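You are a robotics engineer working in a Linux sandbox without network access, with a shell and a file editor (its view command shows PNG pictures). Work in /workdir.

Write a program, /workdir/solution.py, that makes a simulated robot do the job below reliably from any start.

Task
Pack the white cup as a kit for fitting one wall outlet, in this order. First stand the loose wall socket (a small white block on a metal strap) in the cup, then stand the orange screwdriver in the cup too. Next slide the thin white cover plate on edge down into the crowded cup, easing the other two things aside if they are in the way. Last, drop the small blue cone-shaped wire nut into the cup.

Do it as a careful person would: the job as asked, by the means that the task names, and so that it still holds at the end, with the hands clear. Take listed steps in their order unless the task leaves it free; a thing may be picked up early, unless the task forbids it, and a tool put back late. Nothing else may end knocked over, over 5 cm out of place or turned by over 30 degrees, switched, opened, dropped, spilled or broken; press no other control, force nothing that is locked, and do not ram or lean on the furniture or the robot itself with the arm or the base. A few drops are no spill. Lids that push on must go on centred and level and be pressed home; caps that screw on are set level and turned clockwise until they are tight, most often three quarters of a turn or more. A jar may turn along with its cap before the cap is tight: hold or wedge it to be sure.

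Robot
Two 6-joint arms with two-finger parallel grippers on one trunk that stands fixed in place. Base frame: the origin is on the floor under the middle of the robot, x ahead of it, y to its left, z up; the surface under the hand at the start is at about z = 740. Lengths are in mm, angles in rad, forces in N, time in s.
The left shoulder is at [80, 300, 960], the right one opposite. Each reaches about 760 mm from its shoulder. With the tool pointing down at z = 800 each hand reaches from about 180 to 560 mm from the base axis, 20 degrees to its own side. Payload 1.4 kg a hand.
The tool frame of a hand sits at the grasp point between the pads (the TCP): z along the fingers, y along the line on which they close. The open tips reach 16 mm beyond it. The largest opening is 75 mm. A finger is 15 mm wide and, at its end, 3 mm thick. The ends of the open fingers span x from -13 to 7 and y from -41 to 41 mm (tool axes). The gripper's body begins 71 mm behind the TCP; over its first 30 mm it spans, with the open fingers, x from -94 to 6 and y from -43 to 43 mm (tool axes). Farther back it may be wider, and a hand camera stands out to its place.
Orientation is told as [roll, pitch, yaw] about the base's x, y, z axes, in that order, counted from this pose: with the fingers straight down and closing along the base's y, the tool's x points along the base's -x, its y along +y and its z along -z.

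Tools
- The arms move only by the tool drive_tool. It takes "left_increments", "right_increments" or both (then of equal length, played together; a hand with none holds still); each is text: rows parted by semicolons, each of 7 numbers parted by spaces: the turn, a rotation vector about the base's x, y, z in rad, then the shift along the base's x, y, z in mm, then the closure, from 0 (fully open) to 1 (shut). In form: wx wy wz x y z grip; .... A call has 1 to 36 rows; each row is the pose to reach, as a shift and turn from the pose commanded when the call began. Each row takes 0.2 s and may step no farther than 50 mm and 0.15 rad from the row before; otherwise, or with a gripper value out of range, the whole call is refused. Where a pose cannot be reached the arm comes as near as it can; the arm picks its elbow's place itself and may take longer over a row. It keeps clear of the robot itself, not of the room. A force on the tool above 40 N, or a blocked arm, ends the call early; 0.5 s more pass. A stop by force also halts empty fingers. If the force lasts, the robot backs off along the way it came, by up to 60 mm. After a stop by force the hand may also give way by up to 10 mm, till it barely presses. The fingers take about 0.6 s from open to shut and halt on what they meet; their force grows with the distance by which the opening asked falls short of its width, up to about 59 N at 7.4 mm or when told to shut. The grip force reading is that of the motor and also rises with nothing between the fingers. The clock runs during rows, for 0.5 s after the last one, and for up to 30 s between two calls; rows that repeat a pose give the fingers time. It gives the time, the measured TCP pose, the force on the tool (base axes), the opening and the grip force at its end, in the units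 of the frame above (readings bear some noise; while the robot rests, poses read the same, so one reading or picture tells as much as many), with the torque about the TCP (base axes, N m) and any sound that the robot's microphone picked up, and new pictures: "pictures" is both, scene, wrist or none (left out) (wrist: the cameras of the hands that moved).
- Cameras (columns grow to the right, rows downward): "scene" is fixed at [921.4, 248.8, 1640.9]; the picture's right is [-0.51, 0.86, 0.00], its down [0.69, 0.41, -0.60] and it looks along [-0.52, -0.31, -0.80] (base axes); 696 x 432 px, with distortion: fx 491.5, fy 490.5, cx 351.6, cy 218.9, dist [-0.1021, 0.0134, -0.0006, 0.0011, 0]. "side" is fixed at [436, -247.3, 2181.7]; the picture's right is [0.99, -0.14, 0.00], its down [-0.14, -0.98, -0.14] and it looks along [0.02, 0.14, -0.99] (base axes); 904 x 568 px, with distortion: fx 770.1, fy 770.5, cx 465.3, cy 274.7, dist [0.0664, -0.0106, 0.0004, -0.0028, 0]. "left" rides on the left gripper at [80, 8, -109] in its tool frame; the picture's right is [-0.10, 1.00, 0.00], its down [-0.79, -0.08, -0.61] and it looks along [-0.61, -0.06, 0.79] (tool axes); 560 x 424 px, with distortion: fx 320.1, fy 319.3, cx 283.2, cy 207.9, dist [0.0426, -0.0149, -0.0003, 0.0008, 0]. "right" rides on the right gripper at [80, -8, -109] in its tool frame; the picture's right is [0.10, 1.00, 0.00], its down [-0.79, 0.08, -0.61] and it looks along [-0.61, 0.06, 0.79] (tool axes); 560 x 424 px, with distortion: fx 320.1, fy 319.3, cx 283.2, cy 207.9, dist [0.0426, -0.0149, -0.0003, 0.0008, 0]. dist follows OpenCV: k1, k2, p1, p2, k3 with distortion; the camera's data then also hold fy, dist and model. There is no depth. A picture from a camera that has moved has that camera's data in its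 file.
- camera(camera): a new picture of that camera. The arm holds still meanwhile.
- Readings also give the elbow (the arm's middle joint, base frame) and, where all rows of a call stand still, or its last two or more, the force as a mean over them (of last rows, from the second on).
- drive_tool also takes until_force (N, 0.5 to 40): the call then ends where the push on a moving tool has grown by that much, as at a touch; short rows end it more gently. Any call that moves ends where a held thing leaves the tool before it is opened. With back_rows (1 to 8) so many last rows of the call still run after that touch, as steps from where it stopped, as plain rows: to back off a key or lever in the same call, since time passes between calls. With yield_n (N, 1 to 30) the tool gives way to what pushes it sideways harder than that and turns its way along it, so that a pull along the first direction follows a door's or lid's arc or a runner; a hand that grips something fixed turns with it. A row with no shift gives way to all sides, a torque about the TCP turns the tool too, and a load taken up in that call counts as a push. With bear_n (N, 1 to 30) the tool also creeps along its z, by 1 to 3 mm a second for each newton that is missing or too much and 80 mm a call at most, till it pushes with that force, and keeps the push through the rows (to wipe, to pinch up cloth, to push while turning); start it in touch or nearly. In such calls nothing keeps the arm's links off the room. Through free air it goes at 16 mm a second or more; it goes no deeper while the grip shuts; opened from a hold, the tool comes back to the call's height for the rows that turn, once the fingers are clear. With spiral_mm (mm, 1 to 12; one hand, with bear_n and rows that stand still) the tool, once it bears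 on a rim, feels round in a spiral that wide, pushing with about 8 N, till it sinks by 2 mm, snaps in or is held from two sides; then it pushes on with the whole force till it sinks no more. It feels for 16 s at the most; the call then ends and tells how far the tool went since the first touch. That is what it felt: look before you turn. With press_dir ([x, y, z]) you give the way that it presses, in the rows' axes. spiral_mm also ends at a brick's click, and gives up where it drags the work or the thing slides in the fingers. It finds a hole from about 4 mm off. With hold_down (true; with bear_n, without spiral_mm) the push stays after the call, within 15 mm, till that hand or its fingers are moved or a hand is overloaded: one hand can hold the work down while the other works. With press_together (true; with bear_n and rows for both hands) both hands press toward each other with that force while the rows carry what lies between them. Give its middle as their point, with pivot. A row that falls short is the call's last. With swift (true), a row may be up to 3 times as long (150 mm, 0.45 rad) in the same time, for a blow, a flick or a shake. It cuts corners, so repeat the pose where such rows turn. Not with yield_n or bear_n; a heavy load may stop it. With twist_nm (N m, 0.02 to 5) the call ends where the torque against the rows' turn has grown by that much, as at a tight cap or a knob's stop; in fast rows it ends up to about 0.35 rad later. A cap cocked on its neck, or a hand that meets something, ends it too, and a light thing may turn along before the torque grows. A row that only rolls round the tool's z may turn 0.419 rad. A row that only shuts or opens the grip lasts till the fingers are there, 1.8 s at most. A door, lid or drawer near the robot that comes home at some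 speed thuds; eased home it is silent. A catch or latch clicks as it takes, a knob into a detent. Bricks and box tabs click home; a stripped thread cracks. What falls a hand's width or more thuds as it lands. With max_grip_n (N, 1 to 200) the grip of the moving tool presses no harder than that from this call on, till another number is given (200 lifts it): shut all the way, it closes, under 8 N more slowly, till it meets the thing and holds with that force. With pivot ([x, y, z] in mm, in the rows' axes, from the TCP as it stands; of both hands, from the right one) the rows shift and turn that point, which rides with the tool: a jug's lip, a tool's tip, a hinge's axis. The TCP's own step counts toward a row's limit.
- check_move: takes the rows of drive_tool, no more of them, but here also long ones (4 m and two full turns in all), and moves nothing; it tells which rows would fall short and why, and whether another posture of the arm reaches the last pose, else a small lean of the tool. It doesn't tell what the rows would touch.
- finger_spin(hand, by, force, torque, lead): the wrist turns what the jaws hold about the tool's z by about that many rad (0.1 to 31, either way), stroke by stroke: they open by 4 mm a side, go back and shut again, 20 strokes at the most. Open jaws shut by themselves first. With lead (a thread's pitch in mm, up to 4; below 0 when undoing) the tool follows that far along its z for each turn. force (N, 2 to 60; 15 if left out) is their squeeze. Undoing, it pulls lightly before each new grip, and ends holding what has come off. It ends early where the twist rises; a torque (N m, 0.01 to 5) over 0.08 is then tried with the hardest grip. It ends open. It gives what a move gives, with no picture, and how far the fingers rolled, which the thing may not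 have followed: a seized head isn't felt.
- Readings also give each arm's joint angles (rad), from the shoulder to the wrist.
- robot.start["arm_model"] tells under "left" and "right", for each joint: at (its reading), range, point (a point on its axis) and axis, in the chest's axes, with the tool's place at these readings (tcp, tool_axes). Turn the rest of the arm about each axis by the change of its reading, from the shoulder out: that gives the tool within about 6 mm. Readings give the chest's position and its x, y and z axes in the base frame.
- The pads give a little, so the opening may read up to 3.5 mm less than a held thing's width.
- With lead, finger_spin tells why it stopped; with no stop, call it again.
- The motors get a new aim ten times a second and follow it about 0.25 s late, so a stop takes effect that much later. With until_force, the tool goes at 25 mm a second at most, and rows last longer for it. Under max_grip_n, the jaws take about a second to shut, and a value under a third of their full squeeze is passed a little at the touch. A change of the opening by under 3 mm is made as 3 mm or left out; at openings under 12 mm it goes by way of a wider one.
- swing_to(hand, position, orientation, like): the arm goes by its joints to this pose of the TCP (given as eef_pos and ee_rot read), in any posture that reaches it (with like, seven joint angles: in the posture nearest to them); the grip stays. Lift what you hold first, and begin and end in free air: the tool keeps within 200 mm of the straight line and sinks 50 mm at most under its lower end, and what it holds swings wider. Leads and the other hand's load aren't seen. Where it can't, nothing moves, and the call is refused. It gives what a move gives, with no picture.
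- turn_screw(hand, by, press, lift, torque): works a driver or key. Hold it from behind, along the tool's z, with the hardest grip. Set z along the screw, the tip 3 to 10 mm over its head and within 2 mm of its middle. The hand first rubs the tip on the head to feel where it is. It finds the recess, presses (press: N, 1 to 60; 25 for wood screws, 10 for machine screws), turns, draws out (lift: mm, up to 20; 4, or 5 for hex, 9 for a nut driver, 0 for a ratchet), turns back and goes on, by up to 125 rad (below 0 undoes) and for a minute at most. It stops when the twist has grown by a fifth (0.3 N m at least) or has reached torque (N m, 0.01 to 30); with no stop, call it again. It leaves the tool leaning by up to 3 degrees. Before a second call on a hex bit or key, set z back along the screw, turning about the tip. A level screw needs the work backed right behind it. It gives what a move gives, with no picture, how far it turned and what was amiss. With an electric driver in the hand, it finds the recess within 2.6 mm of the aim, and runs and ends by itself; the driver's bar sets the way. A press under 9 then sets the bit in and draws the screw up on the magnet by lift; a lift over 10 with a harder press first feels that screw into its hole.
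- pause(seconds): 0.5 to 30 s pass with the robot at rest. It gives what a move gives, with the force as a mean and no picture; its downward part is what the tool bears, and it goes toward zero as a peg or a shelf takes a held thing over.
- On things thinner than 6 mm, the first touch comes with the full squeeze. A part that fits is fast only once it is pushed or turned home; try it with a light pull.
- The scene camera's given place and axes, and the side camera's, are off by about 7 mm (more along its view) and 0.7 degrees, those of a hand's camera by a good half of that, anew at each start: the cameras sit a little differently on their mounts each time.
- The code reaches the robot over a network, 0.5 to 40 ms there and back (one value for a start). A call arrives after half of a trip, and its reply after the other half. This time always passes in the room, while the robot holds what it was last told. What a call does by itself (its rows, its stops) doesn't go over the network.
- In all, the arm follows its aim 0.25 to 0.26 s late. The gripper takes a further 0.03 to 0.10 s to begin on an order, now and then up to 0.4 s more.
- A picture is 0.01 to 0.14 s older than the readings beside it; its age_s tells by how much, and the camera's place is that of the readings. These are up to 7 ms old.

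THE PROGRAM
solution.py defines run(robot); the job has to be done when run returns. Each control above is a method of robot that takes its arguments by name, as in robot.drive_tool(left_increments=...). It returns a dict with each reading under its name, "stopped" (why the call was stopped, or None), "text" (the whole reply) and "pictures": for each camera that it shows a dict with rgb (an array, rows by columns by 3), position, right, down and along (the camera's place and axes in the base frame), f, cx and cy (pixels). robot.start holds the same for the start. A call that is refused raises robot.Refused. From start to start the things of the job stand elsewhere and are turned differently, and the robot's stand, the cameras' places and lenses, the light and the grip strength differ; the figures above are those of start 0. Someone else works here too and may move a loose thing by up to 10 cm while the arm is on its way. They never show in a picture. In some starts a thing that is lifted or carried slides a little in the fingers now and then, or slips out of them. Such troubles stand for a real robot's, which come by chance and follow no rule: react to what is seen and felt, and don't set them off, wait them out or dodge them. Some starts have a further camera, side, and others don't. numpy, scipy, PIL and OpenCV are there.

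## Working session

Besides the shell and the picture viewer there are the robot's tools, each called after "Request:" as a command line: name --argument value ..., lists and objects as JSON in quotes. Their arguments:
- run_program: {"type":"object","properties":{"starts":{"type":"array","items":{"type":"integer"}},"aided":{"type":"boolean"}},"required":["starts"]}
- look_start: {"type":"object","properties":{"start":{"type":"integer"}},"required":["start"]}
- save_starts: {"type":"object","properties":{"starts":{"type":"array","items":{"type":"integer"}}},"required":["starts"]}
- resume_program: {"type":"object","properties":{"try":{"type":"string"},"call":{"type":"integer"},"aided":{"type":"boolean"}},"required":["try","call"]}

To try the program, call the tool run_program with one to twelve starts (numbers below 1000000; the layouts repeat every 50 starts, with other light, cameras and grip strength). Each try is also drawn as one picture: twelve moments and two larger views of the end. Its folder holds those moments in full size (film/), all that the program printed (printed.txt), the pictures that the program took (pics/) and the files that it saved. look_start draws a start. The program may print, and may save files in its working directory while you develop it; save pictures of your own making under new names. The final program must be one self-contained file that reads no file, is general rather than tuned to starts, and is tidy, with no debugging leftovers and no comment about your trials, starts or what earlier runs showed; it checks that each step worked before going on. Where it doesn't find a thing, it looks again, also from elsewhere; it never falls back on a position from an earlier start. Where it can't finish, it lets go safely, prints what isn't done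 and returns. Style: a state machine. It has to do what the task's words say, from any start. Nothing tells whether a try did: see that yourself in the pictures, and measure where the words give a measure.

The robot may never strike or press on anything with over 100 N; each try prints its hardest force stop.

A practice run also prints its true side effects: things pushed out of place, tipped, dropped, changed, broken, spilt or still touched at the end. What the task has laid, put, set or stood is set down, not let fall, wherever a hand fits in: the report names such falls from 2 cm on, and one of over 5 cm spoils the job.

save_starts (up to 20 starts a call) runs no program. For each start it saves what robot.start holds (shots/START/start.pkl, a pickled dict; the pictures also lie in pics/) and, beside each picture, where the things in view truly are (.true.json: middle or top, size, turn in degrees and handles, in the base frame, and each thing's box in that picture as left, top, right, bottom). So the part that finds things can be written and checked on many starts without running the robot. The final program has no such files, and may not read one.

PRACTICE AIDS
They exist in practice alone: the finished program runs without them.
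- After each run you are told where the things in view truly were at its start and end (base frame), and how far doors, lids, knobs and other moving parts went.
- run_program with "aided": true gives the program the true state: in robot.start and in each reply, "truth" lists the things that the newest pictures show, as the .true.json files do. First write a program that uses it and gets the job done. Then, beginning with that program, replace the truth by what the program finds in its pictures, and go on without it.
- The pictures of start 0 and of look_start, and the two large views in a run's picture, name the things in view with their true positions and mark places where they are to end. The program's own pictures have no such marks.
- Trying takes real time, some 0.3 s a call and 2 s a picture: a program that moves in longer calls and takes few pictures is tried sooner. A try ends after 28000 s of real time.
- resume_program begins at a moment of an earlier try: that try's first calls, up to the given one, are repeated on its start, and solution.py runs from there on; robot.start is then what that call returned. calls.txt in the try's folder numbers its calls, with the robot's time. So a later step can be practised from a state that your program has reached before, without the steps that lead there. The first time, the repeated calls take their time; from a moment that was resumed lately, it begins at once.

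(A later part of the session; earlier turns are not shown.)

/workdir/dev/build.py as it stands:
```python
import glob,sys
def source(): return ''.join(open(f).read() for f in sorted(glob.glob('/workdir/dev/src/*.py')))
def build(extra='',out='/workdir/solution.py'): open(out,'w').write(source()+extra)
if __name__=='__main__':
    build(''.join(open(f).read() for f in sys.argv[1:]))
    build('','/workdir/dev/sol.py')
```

```bash
cd /workdir; sed -n 1,330p dev/src/07_job.py
```

```text
# ----------------------------------------------------------------------------------------- job

ORDER = ('socket', 'screwdriver', 'plate', 'nut')
PATIENCE = 18           # how many setbacks the job may have
MAX_STEPS = 300
BACK = Pose([0, 0, -70])

# Places of a thing's foot in the cup's axes, with y toward the side that the screwdriver's handle
# is to lean to, and the least and most lean toward x that a thing has on its way in.
HOVER = {'socket': (3, 0, 128), 'screwdriver': (-18, 0, 128), 'plate': (-24, 0, 128),
         'nut': (-12, -14, 145)}
LEANS = {'socket': (1, 4), 'screwdriver': (-1, 9), 'plate': (-4, 2)}
HANDLE_BEARING = 72 * DEG


class Job:
    """The state machine. Each state is a method that returns the next state."""

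    def __init__(self, robot):
        self.robot, self.bench = robot, Bench()
        self.hands = {side: Hand(robot, side, self.bench) for side in SIDES}
        self.left, self.right = self.hands['left'], self.hands['right']
        self.todo = list(ORDER)
        self.setbacks = 0
        self.hints = {}             # where the fixed cameras last showed each thing, best first
        self.near_edge = BENCH[1, 0]    # the table reaches at least this far toward the robot
        self.facing = 0.0           # the heading of the cup's x
        self.side = 1               # 1 if the cup's y is to the left, -1 if to the right
        self.packed = {}            # how the things stand in the cup, in its axes
        self.cup_is_fresh = False   # whether it was found anew since the load was taken
        self.pick = self.spot = None

    def run(self):
        state = self.begin
        for _ in range(MAX_STEPS):
            try:
                state = state()
            except (Trouble, self.robot.Refused) as trouble:
                print('Setback:', trouble)
                self.setbacks += getattr(trouble, 'weight', 1)
                state = self.recover if self.setbacks <= PATIENCE else None
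            if not state:
                break
        self.finish()

    @property
    def name(self):
        return self.todo[0]

    # --- getting about

    def blocks(self, but=None):
        """The obstacles, leaving one thing out."""
        blocks = [CHEST] + [thing_block(name, self.bench.pose(name))
                            for name in self.bench.known if name != but]
        for name, pose in self.bench.clutter.items():
            blocks += [Block(pose, *part[:3], TABLE + part[3]) for part in CLUTTER[name].bulk]
        if 'screwdriver' in self.packed:
            neck, butt = self.cup_frame() @ self.packed['screwdriver'] @ [[-5, 0, 0], [-102, 0, 0]]
            blocks.append(Block(Pose((neck + butt) / 2, about_z(bearing(butt - neck))),
                                norm((butt - neck)[:2]) / 2, 0, 18, butt[2] + 8))
        return blocks

    def travel(self, hand, goal, blocks=()):
        hand.trail = []
        hand.follow(route(hand, goal, self.blocks() + list(blocks)))

    def rest(self, hand, blocks=()):
        if norm(hand.pose.p - resting_pose(hand.side).p) > 25:
            self.travel(hand, resting_pose(hand.side), blocks)

    def alone(self, hand):
        """Clear the other arm out of a hand's way."""
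        self.rest(self.right if hand is self.left else self.left)
        return hand

    # --- finding things

    def survey(self):
        """Look at the whole bench with the fixed cameras."""
        held = [hand.load.name for hand in self.hands.values() if hand.load]
        sightings = {name: [] for name in ['cup'] + self.todo if name not in held}
        for hand in self.hands.values():
            self.rest(hand)
        for camera in sorted(set(self.robot.start['pictures']) - set(SIDES)):
            picture = self.robot.camera(camera=camera)['pictures'][camera]
            view = View(picture, camera_pose(picture))
            for name, found in sightings.items():
                for seen in find(view, name):
                    place = view.on_level(view.project(seen.pose.p), SHAPES[name].height)
                    found.append((seen.score, Pose(place, seen.pose.R)))
            for name in set(CLUTTER) - set(self.bench.clutter):
                self.note_clutter(view, name)
        for name, found in sightings.items():
            self.hints[name] = []
            for score, pose in sorted(found, key=lambda item: -item[0]):
                if score > SHAPES[name].proof - 0.08 and all(norm(pose.p - other.p) > 60
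                                                             for other in self.hints[name]):
                    self.hints[name].append(pose)
            if self.hints[name] and (name not in self.bench.known
                                     or norm(self.hints[name][0].p - self.bench.pose(name).p) > 45):
                self.bench.put(name, self.hints[name][0])

    def note_clutter(self, view, name):
        seen = find_clutter(view, name)
        if seen:
            self.bench.clutter[name] = seen.pose

    def sight(self, hand, name, radius, hidden=lambda view: view):
        """Find a thing in a hand's last picture, within a radius of where it is thought to be."""
        view, expected = hidden(hand.view()), self.bench.pose(name)
        if name != 'cup' and self.name != ORDER[0]:
            view.blind(self.cup_frame() @ MOUTH)
        window = np.array([expected.p[:2] - radius, expected.p[:2] + radius])
        for seen in find(view, name, window, expected)[:2]:
            from_tool = hand.pose.inverse() @ seen.pose
            proof = SHAPES[name].proof - 0.1 * (norm(seen.pose.p - expected.p) < 15)
            if seen.score > proof and self.bench.observe(name, seen, hand.side, hand.read):
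                if name != 'cup':
                    self.near_edge = min(self.near_edge,
                                         footprint(name, self.bench.pose(name))[:, 0].min())
                return hand.pose @ from_tool
        return None

    def look(self, hand, name, radius=140):
        """Take a picture and find a thing in it, and also whatever else it shows well."""
        hand.shoot()
        seen = self.sight(hand, name, radius)
        if seen:
            view = hand.view()
            for other in sorted(self.bench.known - {name}):
                if view.shows(self.extent(other)).mean() > 0.85:
                    self.sight(hand, other, 40)
            for other in CLUTTER:
                self.note_clutter(view, other)
        return seen is not None

    def extent(self, name, border=0):
        """Points that a picture should show of a thing."""
        length, width, _ = SHAPES[name].half + border
        points = lattice((-length, 0, length), (-width, 0, width), (0,))
        if name == 'cup':
            points = np.vstack([CUP_RIM[40::4, :3], lattice((-30, 30), (-30, 30), (-60,))])
        return self.bench.pose(name) @ points

    def visit(self, hand, name):
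        """Look for a thing where it is thought to be, from up to two places."""
        slopes = (30, 40, 50, 60) if name == 'cup' else (40, 50, 60, 72, 85)
        tried = []
        for pose in viewpoints(hand, self.extent(name, 35), self.blocks(), 225, slopes):
            if all(norm(pose.p - other.p) > 70 for other in tried):
                self.travel(hand, pose)
                if self.look(hand, name):
                    return True
                tried.append(pose)
            if len(tried) == 2:
                break
        return False

    def looker(self, name):
        far_right = self.bench.pose(name).p[1] < (0 if name == 'screwdriver' else -130)
        return self.alone(self.right if far_right and name != 'cup' else self.left)

    def sweep(self, name):
        """Search the bench with the hands' cameras, part by part."""
        for x, y in ((440, 100), (440, 380), (600, 240), (440, -200), (560, -50)):
            hand = self.alone(self.left if y > 0 else self.right)
            part = lattice((-100, 0, 100), (-130, 0, 130), (0,)) + [x, y, TABLE]
            for pose in itertools.islice(viewpoints(hand, part, self.blocks(), 330, (45, 60)), 1):
                self.travel(hand, pose)
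                hand.shoot()
                for seen in find(hand.view(), name)[:1]:
                    if seen.score > SHAPES[name].proof - 0.08:
                        yield seen.pose

    def seek(self, name):
        """Get a close sighting: where the thing was, where the fixed cameras hint, or anywhere."""
        if name in self.bench.known and self.visit(self.looker(name), name):
            return
        self.survey()
        for hint in itertools.chain(self.hints[name][:3], self.sweep(name)):
            self.bench.put(name, hint)
            if self.visit(self.looker(name), name):
                return
        self.bench.known.discard(name)
        raise Missing(f'the {name} was not found')

    def left_arm(self):
        """The room that the left arm takes up."""
        tool = self.left.pose.p
        return Block(Pose((tool + shoulder('left')) / 2, about_z(outward('left', tool))),
                     norm((tool - shoulder('left'))[:2]) / 2, 0, 70, 1400)

    def take_post(self):
        """Bring the right hand's camera to where it sees the cup and the room over it from the side."""
        frame, arm = self.cup_frame(), self.left_arm()
        points = frame @ np.vstack([lattice((-40, 40), (-40, 40), (0, 106)),
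                                    lattice((-15,), (-30, 30), (150, 190, 235))])
        self.right.closure = 0.0
        for pose in viewpoints(self.right, points, self.blocks() + [arm], 260, (15, 25),
                               self.facing + np.array([60, 65, 55, 50, 70, 45, 40, 80]) * DEG):
            self.travel(self.right, pose, [arm])
            return

    def cup_view(self, hand, cup):
        """A hand's last picture in the cup's axes, given where that picture shows the cup."""
        tool = self.cup_frame().inverse() @ (hand.pose - (cup.p - self.bench.pose('cup').p))
        return hand.shade(View(hand.picture, tool @ hand.mount), tool)

    def watch(self):
        """With the right hand's camera, find the cup, and how the left hand's load stands to it."""
        left, right, load = self.left, self.right, self.left.load
        right.shoot()
        cup = self.sight(right, 'cup', 130, lambda view: left.shade(view, left.pose))
        if cup and load and load.name != 'nut':
            tool = self.cup_frame().inverse() @ left.pose
            view = left.shade(self.cup_view(right, cup), tool, load=False)
            seen = find_held(view, load.name, tool, load.pose)
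            self.trace('watch', left, seen, tool)
            if seen.score > 0.22:
                load.pose = tool.inverse() @ seen.pose
        return cup is not None

    def trace(self, *args):
        pass

    # --- states: fetching

    def begin(self):
        self.survey()
        for name in self.bench.known - {'cup'}:
            self.near_edge = min(self.near_edge,
                                 footprint(name, self.bench.pose(name))[:, 0].min() + 20)
        return self.find_cup

    def find_cup(self):
        """Find the cup with the left hand, and let the right hand's camera learn where that is."""
        self.seek('cup')
        if self.name == ORDER[0]:
            self.facing = outward('left', self.bench.pose('cup').p)
            self.side = max((1, -1), key=self.room_for_handle)
        self.take_post()
        self.watch()
        return self.inspect if self.name in self.packed else self.locate

    def follow_cup(self):
        """Find the cup again without the left hand's camera, which its load blinds."""
        before = self.bench.pose('cup').p
        self.survey()
        for hint in self.hints['cup'][:2]:
            unmoved = norm(hint.p - before) < 30
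            self.bench.put('cup', Pose(before) if unmoved else hint, 4.0 if unmoved else 20.0)
            self.take_post()
            if self.watch() or unmoved:
                self.cup_is_fresh = True
                return self.carry
        self.bench.put('cup', Pose(before))
        raise Missing('the cup was not found')

    def room_for_handle(self, side):
        """How far the screwdriver's handle would be from the things that are picked up after it."""
        handle = self.cup_frame() @ (80 * heading(side * HANDLE_BEARING))
        return min([150] + [norm(self.bench.pose(name).p - handle)
                            for name in self.bench.known & {'plate', 'nut'}])

    def packing_grip(self):
        """The grip for the next thing, with the slants at which the arm can put it in the cup."""
        name, frame = self.name, self.cup_frame()

        def reach(grasp):
            return min(inverse('left', frame @ stood(name, UP * z, (lean, 0)) @ grasp)[1]
                       for z in (0, 150) for lean in LEANS[name]) / MIN_MARGIN

        return PACKING_GRIPS[name] if name == 'nut' else PACKING_GRIPS[name].narrowed(reach)

    def locate(self):
        self.cup_is_fresh = False
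        self.seek(self.name)
        return self.choose

    def choose(self):
        """Take the thing for packing if the left hand can; else hand it over or shift it first."""
        name = self.name
        grip, pose, blocks = self.packing_grip(), self.bench.pose(name), self.blocks(but=name)
        options = [(pick.worth + 0.4, pick, None) for pick in picks(['left'], grip, pose, blocks)[:1]]
        if name == 'screwdriver':
            options += [(pick.worth + 0.3, pick, None)
                        for pick in picks(['right'], SHIFTING_GRIPS[name], pose, blocks)[:1]]
        if name in SHIFTING_GRIPS and not any(worth > 0.95 for worth, _, _ in options):
            options.append(plan_shift(grip, pose, blocks, self.near_edge))
        worth, self.pick, self.spot = max(options, key=lambda option: option[0],
                                          default=(0, None, None))
        self.trace('choose', worth)
        if not self.pick:
            raise Trouble(f'no hand can get at the {name}')
        return self.approach

    def thing(self):
        """The thing's pose as last seen, turned the way round that the pick has it."""
        return min(ways_round(self.name, self.bench.pose(self.name)),
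                   key=lambda pose: norm(self.pick.thing.twist_to(pose)[3:]))

    def approach(self):
        """Bring the open fingers over the thing, making sure that it is still there."""
        hand, name = self.alone(self.hands[self.pick.side]), self.name
        hand.closure = 1 - self.pick.grip.opening / FULL_OPENING
        self.travel(hand, self.thing() @ self.pick.grasp + LIFT)
        if not self.look(hand, name):
            raise Trouble(f'the {name} is not where it was')
        moved = self.pick.thing.twist_to(self.thing())
        if norm(moved[:3]) > 12 or norm(moved[3:]) > 8 * DEG:
            return self.choose
        return self.grasp

    def line_up(self, hand, height):
        """Hover over the grasp, and give the thing's pose as the hand's camera sees it from there."""
        hand.settle(self.thing() @ self.pick.grasp + UP * height, 2.0, step=10)
        hand.shoot()
        seen = self.sight(hand, self.name, 20)
        thing = self.thing()
        if not seen or norm(thing.p - self.pick.thing.p) > 25:
            hand.move(hand.pose + LIFT)
            raise Trouble(f'the {self.name} is not where it was')
        if self.name == 'nut':
            return thing
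        twists = [thing.twist_to(pose) for pose in ways_round(self.name, seen)]
        return thing.twisted(min(twists, key=lambda twist: norm(twist[3:])) * [1, 1, 0.6, 0.4, 0.4, 1])
```

```bash
cd /workdir; sed -n 331,630p dev/src/07_job.py
```

```text
    def span_plate(self, hand, tool):
        """Get the fingers down on both sides of the plate: one slides up to its edge, then the other."""
        def freedom(side):
            pose = straddle(tool, side, 6, 0)
            return min(hand.margin(pose) / 0.1,
                       gap(self.blocks(but='plate'), pose @ self.pick.grip.bulk) / 15)

        side = max((1, -1), key=freedom)
        across = side * tool.R[:, 1]
        hand.settle(straddle(tool, side, 6, 10), 2.0, step=5)
        hand.move(straddle(tool, side, 6, 0), step=3)
        for out in (-5, -8, -11):
            hand.move(straddle(tool, side, out, -0.5), step=3)
            self.trace('at grasp', hand, straddle(tool, side, 0, 0))
            if (hand.pose.p - straddle(tool, side, -1, 0).p) @ across < 0:
                break
        hand.move(*(tool + across * out + UP * up for up in (1, -4)), step=3)

    def grasp(self):
        hand, name, grip = self.hands[self.pick.side], self.name, self.pick.grip
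        thing = self.line_up(hand, 20 if name == 'plate' else 32)
        tool = thing @ self.pick.grasp
        if name == 'plate':
            self.span_plate(hand, tool)
        else:
            hand.settle(tool + UP * 10, 1.2, step=8)
            hand.move(tool, step=4)
        self.trace('at grasp', hand, tool)
        hand.grip(grip.force)
        self.trace('gripped', hand)
        if not grip.holds(hand):
            hand.open(grip.opening)
            hand.move(tool + LIFT)
            raise Trouble(f'the fingers did not close on the {name} as they should')
        held = hand.pose.inverse() @ thing
        held.p[1] = 0
        hand.load = Load(name, held, hand.opening)
        self.bench.known.discard(name)
        hand.move(tool + UP * 25, tool + LIFT)
        if self.spot:
            return self.shift
        return self.carry if hand is self.left else self.hand_over

    def put_down(self, hand, spot):
        name, opening = hand.load.name, min(FULL_OPENING, hand.load.width + 24)
        tool = spot @ hand.load.pose.inverse()
        self.travel(hand, tool + LIFT)
        hand.settle(tool + UP * 14, 2.0)
        hand.move(tool - UP * 3, step=4)
        hand.relax()
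        self.trace('shifted', hand, tool)
        hand.open(opening)
        self.bench.put(name, spot, 6.0)
        hand.move(tool + UP * 20, tool + LIFT)

    def shift(self):
        """Put the thing down again, where the left hand can take it for packing."""
        self.put_down(self.hands[self.pick.side], self.spot)
        return self.choose

    def hand_over(self):
        """Pass the screwdriver from the right hand to the left, which takes it from behind."""
        left, right, grip = self.left, self.right, self.packing_grip()
        grasp = Pose(R=about_x(math.pi)) @ Pose([-62, 0, -4], grip.grasps[0].R)
        thing = meeting(right.load, grasp)
        self.travel(right, thing @ right.load.pose.inverse())
        thing = right.pose @ right.load.pose
        left.closure = 0.0
        self.travel(left, thing @ grasp @ Pose([30, 0, -70]),
                    [Block(Pose(thing.p - [0, 100, 0]), 110, 100, 15, 1200)])
        for stand_off, aside in (([30, 0, -70], 16), ([8, 0, -36], 6)):
            left.settle(thing @ grasp @ Pose(stand_off), 3.0)
            left.shoot()
            seen = find_in_fingers(left.own_view(), 'screwdriver', left.pose.inverse() @ thing, aside)
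            self.trace('meet', left, seen, left.pose.inverse() @ thing)
            if seen.score > 0.3:
                thing = left.pose @ seen.pose
        left.settle(thing @ grasp, 1.5, step=8)
        left.grip(grip.force)
        self.trace('gripped', left)
        if not grip.holds(left):
            left.open()
            left.move(left.pose @ BACK)
            raise Trouble('the left hand missed the screwdriver')
        left.load = Load('screwdriver', grasp.inverse() @ Pose(R=about_x(math.pi)), left.opening)
        right.open(60)
        right.move(right.pose @ BACK)
        self.rest(right, [Block(Pose(thing.p + [0, 100, 0]), 110, 100, 15, 1200)])
        return self.carry

    # --- states: packing

    def cup_frame(self):
        return Pose([*self.bench.pose('cup').p[:2], FLOOR], about_z(self.facing))

    def standing(self, foot, lean=(0, 0)):
        """The left tool's pose that stands its load on a place in the cup, leaning by degrees."""
        load, frame = self.left.load, self.cup_frame()
        foot = np.array(foot) * [1, self.side, 1]

        def tool(extra):
            if load.name == 'nut':
                axes = tool_axes(self.facing, (62 - extra) * DEG)
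                return Pose(frame @ foot - axes @ load.pose.p, axes)
            return (frame @ stood(load.name, foot, (lean[0] + extra, lean[1] * self.side))
                    @ load.pose.inverse())

        return max((tool(extra) for extra in sorted(range(-10, 11), key=abs)),
                   key=lambda pose: min(self.left.margin(pose), 0.02))

    def carry(self):
        """Bring the load over the cup, coming from the side that is free."""
        hand, place = self.alone(self.left), np.array(HOVER[self.name])
        self.travel(hand, self.standing(place + [-30, 0, 22]))
        hand.settle(self.standing(place + [0, 0, 6]), 3.0, step=10)
        return self.align

    def align(self):
        """Check from the side that the load is over the cup, and put that right."""
        cup = self.bench.pose('cup').p
        self.bench.loosen('cup', 4.0)
        self.take_post()
        if not self.watch() and not self.cup_is_fresh:
            return self.follow_cup
        if norm(self.bench.pose('cup').p - cup) > 15:
            return self.carry
        self.rest(self.right, [self.left_arm()])
        self.left.settle(self.standing(HOVER[self.name]), 1.2)
        self.trace('hover', self.left)
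        return {'socket': self.stand_socket, 'screwdriver': self.stand_screwdriver,
                'plate': self.slide_plate, 'nut': self.drop_nut}[self.name]

    def foot(self):
        """Where in the cup the foot of the left hand's load is."""
        load = self.left.load
        place = self.cup_frame().inverse() @ (self.left.pose @ load.pose @ FOOT[load.name])
        return place * [1, self.side, 1]

    def lower(self, *stages, step=4, slack=12):
        """Move the load through stages (foot, lean), and tell whether it came down so far."""
        self.left.move(*(self.standing(*stage) for stage in stages), step=step)
        self.trace('h%d' % stages[-1][0][2], self.left)
        return self.foot()[2] < max(stages[-1][0][2], 0) + slack

    def let_go(self, opening, *way_out):
        """Open the left hand, and leave by shifts given as (back along the fingers, up)."""
        hand, load = self.left, self.left.load
        self.trace('down', hand)
        hand.loosen_grip()
        self.packed[load.name] = self.cup_frame().inverse() @ hand.pose @ load.pose
        hand.open(opening)
        pose = hand.pose
        hand.move(*(pose @ Pose([0, 0, -back]) + UP * up for back, up in way_out), step=10)
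        return self.inspect

    def stand_socket(self):
        """Stand the socket nearly upright against the far wall, for its foot slides if it leans."""
        slant = math.degrees(math.acos(self.left.load.pose.R[2, 0]))
        lean = min(max(3, slant - 68), 8)
        wall = 17 - 1.5 * lean
        self.left.move(self.standing((3, -1, 80), (1, 0)), step=10)
        self.left.settle(self.standing((wall - 4, -2, 16), (lean, 0)), 1.5, step=10)
        self.trace('h16', self.left)
        if not self.lower(*(((wall + 2, -2, z), (lean, 0)) for z in (9, -3)), step=3):
            raise Blocked('the socket did not reach the floor of the cup')
        return self.let_go(30, (10, 22), (60, 50))

    def stand_screwdriver(self):
        """Stand the screwdriver across the cup, in front of the socket, with its neck on the rim."""
        way = heading(HANDLE_BEARING)
        self.left.move(self.standing((-14, 0, 50)), step=12)
        self.left.settle(self.standing(-24 * way + UP * 14, 24 * way), 2.0, step=8)
        self.trace('h14', self.left)
        if not self.lower((-29 * way + UP * 7, 27 * way), (-30 * way - UP * 1, 27.5 * way), step=3):
            raise Blocked('the screwdriver did not reach the floor of the cup')
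        self.left.relax()
        return self.let_go(FULL_OPENING, (40, 0), (80, 10))

    def slide_plate(self):
        """Put the plate in corner first, and slide it down till the fingers are on the rim."""
        self.left.settle(self.standing((-22, 3, 119), (0, -10)), 1.2)
        self.left.settle(self.standing((-9, 3, 119), (0, -10)), 1.2, step=5)
        self.trace('h119', self.left)
        for stages in ((((-9, 3, 103), (0, -10)),),
                       (((-9, -3, 103), (0, -10)), ((-9, -3, 93), (0, -9)), ((-9, 0, 75), (0, 0))),
                       (((-8, 0, 48), (-1, 0)),), (((-6, 0, 25), (-2, 0)),)):
            if not self.lower(*stages, slack=8):
                return self.ease_aside
        if not self.lower(((-4, 0, 14), (-2, 0)), ((-4, 0, 3), (-2, 0)), step=3, slack=13):
            return self.ease_aside
        self.left.relax()
        return self.let_go(FULL_OPENING, (20, 4), (70, 25))

    def ease_aside(self):
        """Ease what stops the plate toward the far wall, and draw the plate out to try again."""
        foot = self.foot() * [1, 0, 1]
        self.left.move(*(self.standing(foot + shift) for shift in ([0, 0, 4], [8, 0, 8], [0, 0, 12])),
                       step=3)
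        raise Blocked('something was in the way of the plate')

    def drop_nut(self):
        """Drop the nut before the plate, or behind it if the plate leans on the near rim."""
        top = self.packed['plate'] @ [-57, 0, 0]
        self.left.settle(self.standing((-25, -4, 123) if top[0] > -11 else (2, -21, 123)), 1.5, step=8)
        return self.let_go(34, (15, 15), (70, 30))

    def inspect(self):
        """Make sure that the cup still stands, and that the thing is in it and not beside it."""
        hand, name = self.left, self.name
        hand.closure = 0.0
        self.bench.loosen('cup', 10.0)
        if not self.visit(self.alone(hand), 'cup'):
            self.seek('cup')
        view = self.cup_view(hand, self.sight(hand, 'cup', 20) or self.bench.pose('cup'))
        seen = find_in_cup(view, name) if name != 'nut' else None
        self.trace('inspect', hand, seen)
        if seen and seen.score > 0.3:
            self.packed[name] = seen.pose
        elif self.lies_by_cup(name) or name not in self.packed:
            self.packed.pop(name, None)
            return self.locate
        self.bench.known.discard(name)
        self.todo.pop(0)
        return self.locate if self.todo else None

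    def lies_by_cup(self, name):
        self.survey()
        for hint in self.hints[name][:2]:
            if norm((hint.p - self.cup_frame().p)[:2]) < 250:
                self.bench.put(name, hint)
                if self.visit(self.looker(name), name):
                    return True
        return False

    # --- states: setbacks

    def free(self, hand):
        """Take a hand out from among the things: with a load the way that it came, else backward."""
        if hand.closure == 1 and not hand.load:
            hand.open(min(FULL_OPENING, hand.opening + 12))
        way, backward = [], [hand.pose @ Pose([0, 0, -back]) + UP * back / 4 for back in (30, 60, 90)]
        for pose in [hand.pose] + (hand.trail[::-1] if hand.load else backward):
            way.append(pose)
            if hand_gap(self.blocks(), pose, hand.opening, hand.load) > 12:
                break
        if way[1:]:
            hand.move(*way[1:], step=8)

    def fold(self, hand):
        """Bring an arm to rest, and put its aim right if that has gone astray."""
        self.free(hand)
        with contextlib.suppress(Unreachable):
            self.rest(hand)
        if hand.astray:
            hand.swing(resting_pose(hand.side))

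    def recover(self):
        """Get the hands clear, and take the step up again from what they hold."""
        left, right = self.left, self.right
        lost_at_cup = (self.name in self.bench.known and 'cup' in self.bench.known and norm(
            (self.bench.pose(self.name).p - self.cup_frame().p)[:2]) < 60)
        if left.load and right.load:
            right.open()
        if norm(left.pose.p - right.pose.p) < 130:
            empty = right if left.load else left
            empty.open()
            empty.move(empty.pose @ BACK)
        self.fold(right)
        self.fold(left)
        if left.load or right.load:
            self.bench.loosen('cup', 10.0)
            return self.shift if self.spot else self.carry if left.load else self.hand_over
        if 'cup' not in self.bench.known:
            return self.find_cup
        return self.inspect if lost_at_cup or self.name in self.packed else self.locate

    def finish(self):
        """Put down what is still held, fold the arms away, and tell what is not done."""
        for hand in self.hands.values():
            try:
                if self.todo:
                    self.free(hand)
                spot = hand.load and plan_put_down(hand, self.blocks(), self.near_edge)
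                if spot:
                    self.put_down(hand, spot)
                self.rest(hand)
            except (Trouble, self.robot.Refused) as trouble:
                print('Setback:', trouble)
        print('Not in the cup: ' + ', '.join(self.todo) if self.todo else 'The cup is packed.')


def run(robot):
    Job(robot).run()
```

```bash
cd /workdir; cat dev/t_r.py; cat dev/rl.py; cat dev/x3.py; cat dev/x_common.py; cat dev/mk.py; ls runs | tail -30
```

```text
"""t_r.py RUN a b [-v]: find the socket in all rests in each picture"""
exec(open('/workdir/dev/rl.py').read())
run,a,b=sys.argv[1],int(sys.argv[2]),int(sys.argv[3]);R=Run(run);ims=[]
for i in range(a,min(b+1,len(R.L))):
    k,kw,r=R.L[i]
    if k!='camera': continue
    cam=kw['camera'];pic=r['pictures'][cam];t=R.truth(i,'socket');c=np.array(t['centre'],float)
    if cam in SIDES: h=R.hand(cam,i);h.load=None;h.bench=R.state(i)[1]['bench'];h.bench=Bench() if 0 else h.bench;v=h.view();win=np.array([c[:2]-140,c[:2]+140])
    else: v=View(pic,camera_pose(pic));win=BENCH
    if not v.shows(c)[0]: continue
    o='%d %-5s t%d d%.0f:'%(i,cam,t['tilt'],norm(v.pose.p-c));best=None
    for n in ('socket',)+ROLLED:
        F=find(v,n,win);near=[s for s in F if norm(s.pose.p-c)<25];far=[s for s in F if norm(s.pose.p-c)>=40]
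        o+=' | '+('%.2f/%.2f y%4.0f'%(near[0].score,near[0].share,math.degrees(bearing(near[0].pose.R[:,0]))) if near else '--')
        if near:
            other=[s for s in near if s.pose.R[:,0]@near[0].pose.R[:,0]<0]
            if other and n==ROLLED[0]: o+=' flip %.2f'%other[0].score
            if not best or near[0].score>best[0].score: best=near[0],n
        o+=' far %.2f'%far[0].score if far else ''
    if best:
        o+=' err %s'%(best[0].pose.p-c).round();ims.append(overlay(pic,v,outline_at(v,SHAPES[best[1]].outline,best[0].pose),12,316))
    print(o)
if ims:
    ims=[cv2.copyMakeBorder(m,0,320-m.shape[0],0,320-m.shape[1],0) for m in ims[:8]]
    while len(ims)%4: ims.append(ims[0]*0)
    cv2.imwrite('/workdir/dev/m1.png',np.vstack([np.hstack(ims[i:i+4]) for i in range(0,len(ims),4)]))
"""helpers to read practice logs"""
import sys,pickle;sys.path.insert(0,'/workdir/dev')
exec(open('/workdir/dev/sol.py').read());exec(open('/workdir/dev/x_common.py').read())
from mont import mont
def overlay(pic,v,rows,pad=25,size=420,dots=True,box=None):
    px,n=v.edges(rows);a=v.agreement(rows,px,n,v.field(0));sh=v.shows(rows[:,:3])
    h,w=pic['rgb'].shape[:2]
    lo=np.clip(px.min(0)-pad,0,[w-20,h-20]).astype(int);hi=np.clip(px.max(0)+pad,lo+20,[w,h]).astype(int)
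    if box: lo,hi=np.array(box[:2]),np.array(box[2:])
    im=(255*(pic['rgb'][lo[1]:hi[1],lo[0]:hi[0],::-1]/255)**.7).astype(np.uint8);k=size/max(im.shape[:2])
    im=cv2.resize(im,None,fx=k,fy=k,interpolation=cv2.INTER_CUBIC)
    for p,s,q in zip((px-lo+.5)*k-.5,a,sh):
        if dots: cv2.circle(im,(int(round(p[0])),int(round(p[1]))),1,(255,0,0) if not q else (0,220,0) if s>.4 else (0,200,255) if s>-.2 else (0,0,255),-1)
    return im
def rdp(r,s):
    a,p,y=r[s+'_ee_rot'];return Pose(r[s+'_eef_pos'],about_z(y)@about_y(p)@about_x(a)@FINGERS_DOWN)
class Run:
    def __init__(s,name):
        s.name=name;s.L=pickle.load(open('/workdir/runs/%s/log.pkl'%name,'rb'));s.S=pickle.load(open('/workdir/runs/%s/snaps.pkl'%name,'rb'));s.T=open('/workdir/runs/%s/trace.txt'%name).read().split('\n')
    def state(s,i):
        k=[k for k in s.S if k[0]<=i][-1];return loads(s.S[k])
    def hand(s,side,i):
        _,J,H,*_=s.state(i);h=Hand.__new__(Hand);h.__dict__.update(H[side]);h.bench=J['bench'];h.J=J
        for k,kw,r in s.L[:i+1]:
            if k=='drive_tool': h.take_readings(r)
            if k=='camera' and kw['camera']==side: h.picture=r['pictures'][side];h.read=camera_pose(h.picture)@h.given_mount.inverse()
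        return h
    def truth(s,i,name):
        for k,kw,r in s.L[i::-1]:
            for t in r.get('truth') or []:
                c=t.get('centre',t.get('top'))
                if TN.get(t['name'])==name and not(name=='nut' and 753.5<c[2]<757 and c[0]>590 and c[1]>240): return t
    def calls(s,tag):
        return [int(l.split()[0][1:]) for l in s.T if l.strip().startswith('#') and l.split()[1]==tag]
    def name_at(s,i): return s.state(i)[1]['todo'][0]

STATES='begin follow_cup find_cup locate choose approach grasp shift hand_over carry align stand_socket stand_screwdriver slide_plate ease_aside drop_nut inspect recover finish survey'.split()
LOGF=open('trace.txt','w');say=print
def print(*a):
    say(*a,file=LOGF,flush=True)
    if str(a[0]).startswith(('Setback','Not in','The cup','   STOP')): say(*a)
class TJob(Job):
    def run(s):
        spy=s.robot
        for k in [k for k in dir(Job) if k in STATES]:
            def w(f=getattr(s,k),k=k):
                print('%3d %5.0fs %s %s'%(len(spy.log)-1+spy.base,spy.last.get('clock',0),k,s.todo[0] if s.todo else ''));spy.snap(s,k);return f()
            setattr(s,k,w)
        o=s.bench.observe
        def obs(name,seen,side,read):
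            pre=seen.pose.p-s.bench.pose(name).p;ok=o(name,seen,side,read)
            print('      #%d see %s %.2f/%.2f'%(len(spy.log)-1,name,seen.score,seen.share),'' if ok else 'REJECTED','pre',pre,'err',(s.bench.pose(name).p-spy.T[name].p)[:2] if name in spy.T else '');return ok
        s.bench.observe=obs
        if hasattr(s,'first'): s.begin=getattr(s,s.__dict__.pop('first'))
        Job.run(s)
    def sight(s,hand,name,radius,*a):
        ok=Job.sight(s,hand,name,radius,*a)
        if not ok:
            view=a[0](hand.view()) if a else hand.view()
            e=s.bench.pose(name);print('      #%d MISS'%(len(s.robot.log)-1),name,radius,['%.2f'%x.score for x in find(view,name,np.array([e.p[:2]-radius,e.p[:2]+radius]),e)[:2]])
        return ok
    def incup(s,*names):
        spy=s.robot
        if not spy.raw: return ''
        c=spy.raw['cup'];C=Pose([*spy.T['cup'].p[:2],FLOOR],about_z(s.facing));out='cup err %s %s'%((s.cup_frame().inverse()@C.p*-1)[:2],'z%d'%c['top'][2] if c.get('top',[0,0,744])[2]>744 else '')
        for n in names:
            t=spy.raw[n];c=C.inverse()@np.array(t.get('centre',t.get('top')));out+=' | %s %s t%s'%(n[:3],c.round().astype(int),t.get('tilt'))
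            if n=='screwdriver' and t.get('handles'): d=C.inverse()@np.array(t['handles'][0]);out+=' h%s b%.0f'%(d.round().astype(int),math.degrees(bearing(d-c)))
        return out
    def inhand(s,h,name,P):
        t=s.robot.raw.get(name);o='est c %s slant %.1f'%(P.p,math.degrees(math.atan2(P.R[0,0],P.R[2,0])))
        if t:
            c=h.pose.inverse()@np.array(t.get('centre',t.get('top')));o+=' TRUE c %s'%c
            if name=='screwdriver' and t.get('handles'): d=c-h.pose.inverse()@np.array(t['handles'][0]);o+=' slant %.1f'%math.degrees(math.atan2(d[0],d[2]))
            else: o+=' tilt %s est %.0f'%(t.get('tilt'),math.degrees(math.acos((h.pose@P).R[2,2])))
        return o
    def trace(s,tag,*a):
        spy=s.robot;n='      #%d '%(len(spy.log)-1)+tag
        if tag=='load':
            t=a[0].load.pose.twist_to(a[1].pose);print(n,'%.2f/%.2f still %.2f'%(a[1].score,a[1].share,a[2].score),t[:3],np.degrees(t[3:]),s.inhand(a[0],a[0].load.name,a[1].pose))
        elif tag=='meet':
            t=a[2].twist_to(a[1].pose);print(n,'%.2f/%.2f'%(a[1].score,a[1].share),t[:3],np.degrees(t[3:]),s.inhand(a[0],'screwdriver',a[1].pose))
        elif tag=='watch':
            t=(a[2]@a[0].load.pose).twist_to(a[1].pose);C=a[1].pose
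            print(n,'%.2f/%.2f'%(a[1].score,a[1].share),t[:3],np.degrees(t[3:]),'mid',C.p,'lean %.1f'%math.degrees(-C.R[0,0]),s.incup(a[0].load.name))
        elif tag=='choose': print(n,'%.2f'%a[0],s.pick and (s.pick.side,s.pick.grasp.p.round(),round(math.degrees(math.acos(s.pick.grasp.R[0,2])))),s.spot and s.spot.p)
        elif tag in('at grasp','shifted'): print(n,'off',a[1].R.T@(a[0].pose.p-a[1].p),'z %.1f'%(a[0].pose.p-a[1].p)[2],spy.last[a[0].side+'_ft_force'])
        elif tag=='gripped': print(n,a[0].opening,spy.last[a[0].side+'_finger_force'])
        elif tag=='inspect': print(n,a[1] and '%.2f/%.2f mid %s lean %s'%(a[1].score,a[1].share,a[1].pose.p.round(),np.degrees(-a[1].pose.R[:2,0]).round()),s.incup(*[m for m in ORDER if m not in s.todo[1:]][::-1]))
        elif tag=='note': print(n,*a)
        else:
            h=a[0];L=h.load;C=s.cup_frame().inverse()@h.pose@L.pose
            print(n,'foot',(C@FOOT[L.name]).round().astype(int),'mid',C.p.round().astype(int),s.incup(*[m for m in ORDER if m not in s.todo[1:]][::-1]))
def run(robot):
    spy=Spy(robot)
    try: (restore(TJob,spy) if SNAP else TJob(spy)).run()
    except Exception:
        import traceback;print(traceback.format_exc());raise
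    finally: spy.save()

import re

# ===== practice only =====
import pickle, os
np.set_printoptions(precision=1, suppress=True, linewidth=200)
TN={'wash cup':'cup','brush cup':'cup','unfitted wall receptacle':'socket','cross screwdriver':'screwdriver','outlet cover plate':'plate','wire nut':'nut'}
import io
class PK(pickle.Pickler):
    def persistent_id(s,o): return o.__name__ if isinstance(o,type) and globals().get(o.__name__) is o else None
class UP_(pickle.Unpickler):
    def persistent_load(s,n): return globals()[n]
def dumps(o): f=io.BytesIO();PK(f).dump(o);return f.getvalue()
def loads(b): return UP_(io.BytesIO(b)).load()
class Spy:
    def __init__(s,robot):
        s.rb=robot;s.start=robot.start;s.Refused=robot.Refused;s.log=[('start',{},robot.start)];s.T={};s.raw={};s.note(robot.start);s.last=robot.start
    def note(s,r):
        for t in r.get('truth') or []:
            if t['name'] not in TN: continue
            c=t.get('centre',t.get('top'));n=TN[t['name']]
            if n=='nut' and 753.5<c[2]<757 and c[0]>590 and c[1]>240 and t.get('tilt',0)<2: continue
            s.raw[n]=t;s.T[n]=Pose([c[0],c[1],RIM if n=='cup' else c[2]],about_z((t['yaw']+(90 if n in('plate','socket') else 0))*DEG))
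    def __getattr__(s,k):
        def f(**kw):
            r=getattr(s.rb,k)(**kw);s.log.append((k,kw,r));s.note(r)
            if 'clock' in r: s.last=r
            if r.get('stopped'): print('   STOP',len(s.log)-1,r['stopped'])
            return r
        return f
    def tell(s,tag,*names):
        s.camera(camera='side' if 'side' in s.start['pictures'] else 'scene')
        if not s.raw: return
        for n in names:
            t=s.raw[n];c=np.array(t.get('centre',t.get('top')))
            print('   T',tag,n,c if n=='cup' else c-np.r_[s.T['cup'].p[:2],0],'yaw',t['yaw'],'tilt',t.get('tilt'),t.get('foot_top_z'))
    snaps={}
    def snap(s,job,k):
        H={n:{a:b for a,b in h.__dict__.items() if a not in('robot','picture')} for n,h in job.hands.items()}
        J={a:b for a,b in job.__dict__.items() if a not in('robot','hands','left','right') and not callable(b)}
        o=job.bench.__dict__.pop('observe',None)
        s.snaps[len(s.log)-1+s.base,k]=dumps((k,J,H,s.T,s.raw,{n:{a:(b.shape if a=='rgb' else b) for a,b in h.picture.items()} for n,h in job.hands.items()},list(s.start['pictures'])))
        if o: job.bench.observe=o
    base=0
    def save(s): pickle.dump(s.log,open('log.pkl','wb'));pickle.dump(s.snaps,open('snaps.pkl','wb'))

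SNAP=None
def restore(cls,spy):
    import base64
    spy.base,data=SNAP;k,J,H,spy.T,spy.raw,P,cams=loads(base64.b64decode(data))
    job=cls.__new__(cls);job.__dict__.update(J);job.robot=spy;job.hands={};spy.start=dict(spy.start,pictures=dict.fromkeys(cams))
    for n,d in H.items():
        h=job.hands[n]=Hand.__new__(Hand);h.__dict__.update(d);h.robot=spy;h.picture=dict(P[n],rgb=np.zeros(P[n]['rgb'],np.uint8))
    job.left,job.right=job.hands['left'],job.hands['right'];job.first=k
    return job
"""mk.py [RUN CALL STATE] [extra files]: practice build, optionally resuming from a snapshot"""
import sys,pickle,base64;sys.path.insert(0,'/workdir/dev')
import build
a=sys.argv[1:];snap=''
if a and not a[0].endswith('.py'):
    S=pickle.load(open('/workdir/runs/%s/snaps.pkl'%a[0],'rb'));k=(int(a[1]),a[2]);a=a[3:]
    snap='\nSNAP=(%d,%r)\n'%(k[0],base64.b64encode(S[k]).decode())
build.build(''.join(open(f).read() for f in ['/workdir/dev/x_common.py','/workdir/dev/x3.py']+a)+snap)
build.build('','/workdir/dev/sol.py')
021_start22
022_start22
023_start22
023_start4
023_start5
024_start22
025_start0
025_start22
025_start4
025_start7
026_start0
026_start13
026_start26
026_start33
026_start35
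026_start37
026_start4
026_start5
027_start1
027_start10
027_start11
027_start12
027_start14
027_start15
027_start16
027_start2
027_start3
027_start6
027_start8
027_start9
```

View /workdir/dev/m1.png

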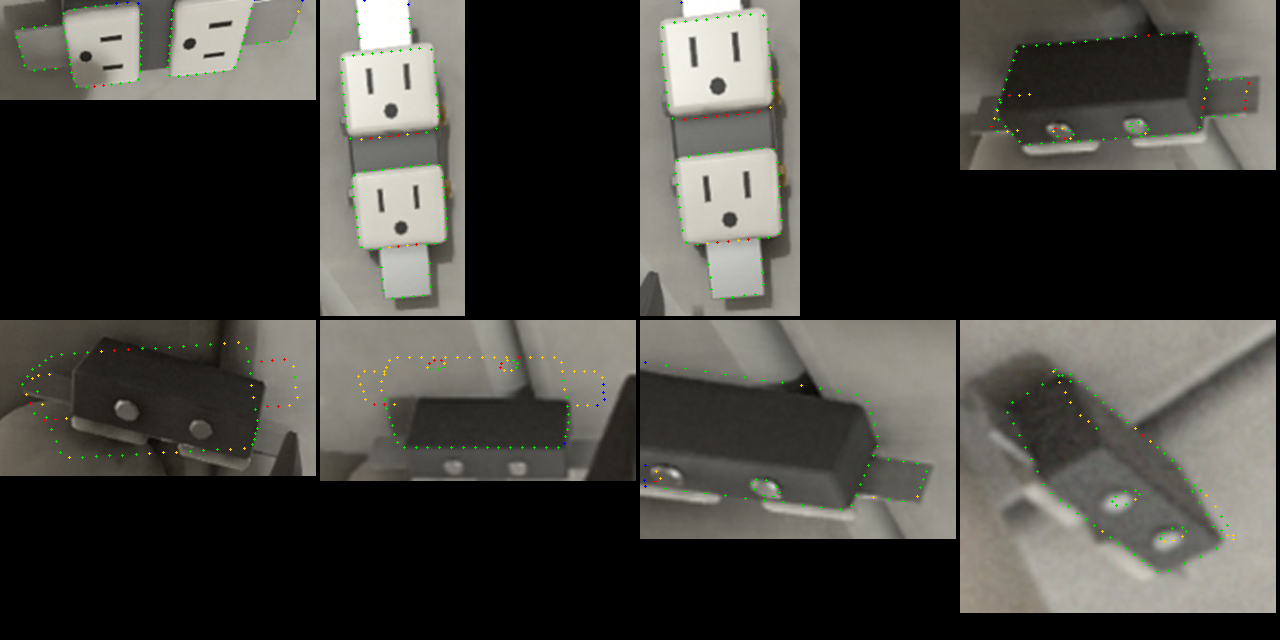

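```bash
cd /workdir; python3 dev/mk.py && wc -l solution.py; ls runs/026_start35; cat dev/verify.py
```

```text
2121 solution.py
calls.txt
film
film.png
log.pkl
pics
printed.txt
snaps.pkl
solution.py
trace.txt
"""verify.py RUN...: last true places relative to the cup"""
exec(open('/workdir/dev/rl.py').read())
for run in sys.argv[1:]:
    R=Run(run);n=len(R.L)-1;c=R.truth(n,'cup');c0=R.truth(3,'cup');cp=np.array(c.get('top',c.get('centre')))[:2];o='%s cup moved %.0f'%(run,norm(cp-np.array(c0.get('top',c0.get('centre')))[:2]))
    for m in ORDER:
        t=R.truth(n,m);when=max(i for i in range(n+1) if any(x is t for x in R.L[i][2].get('truth') or []))
        o+=' | %s r%.0f z%.0f t%s'%(m[:3],norm(t['centre'][:2]-cp),t['centre'][2]-744,t.get('tilt'))+(' (-%d)'%(n-when) if n-when>4 else '')
    print(o)
```

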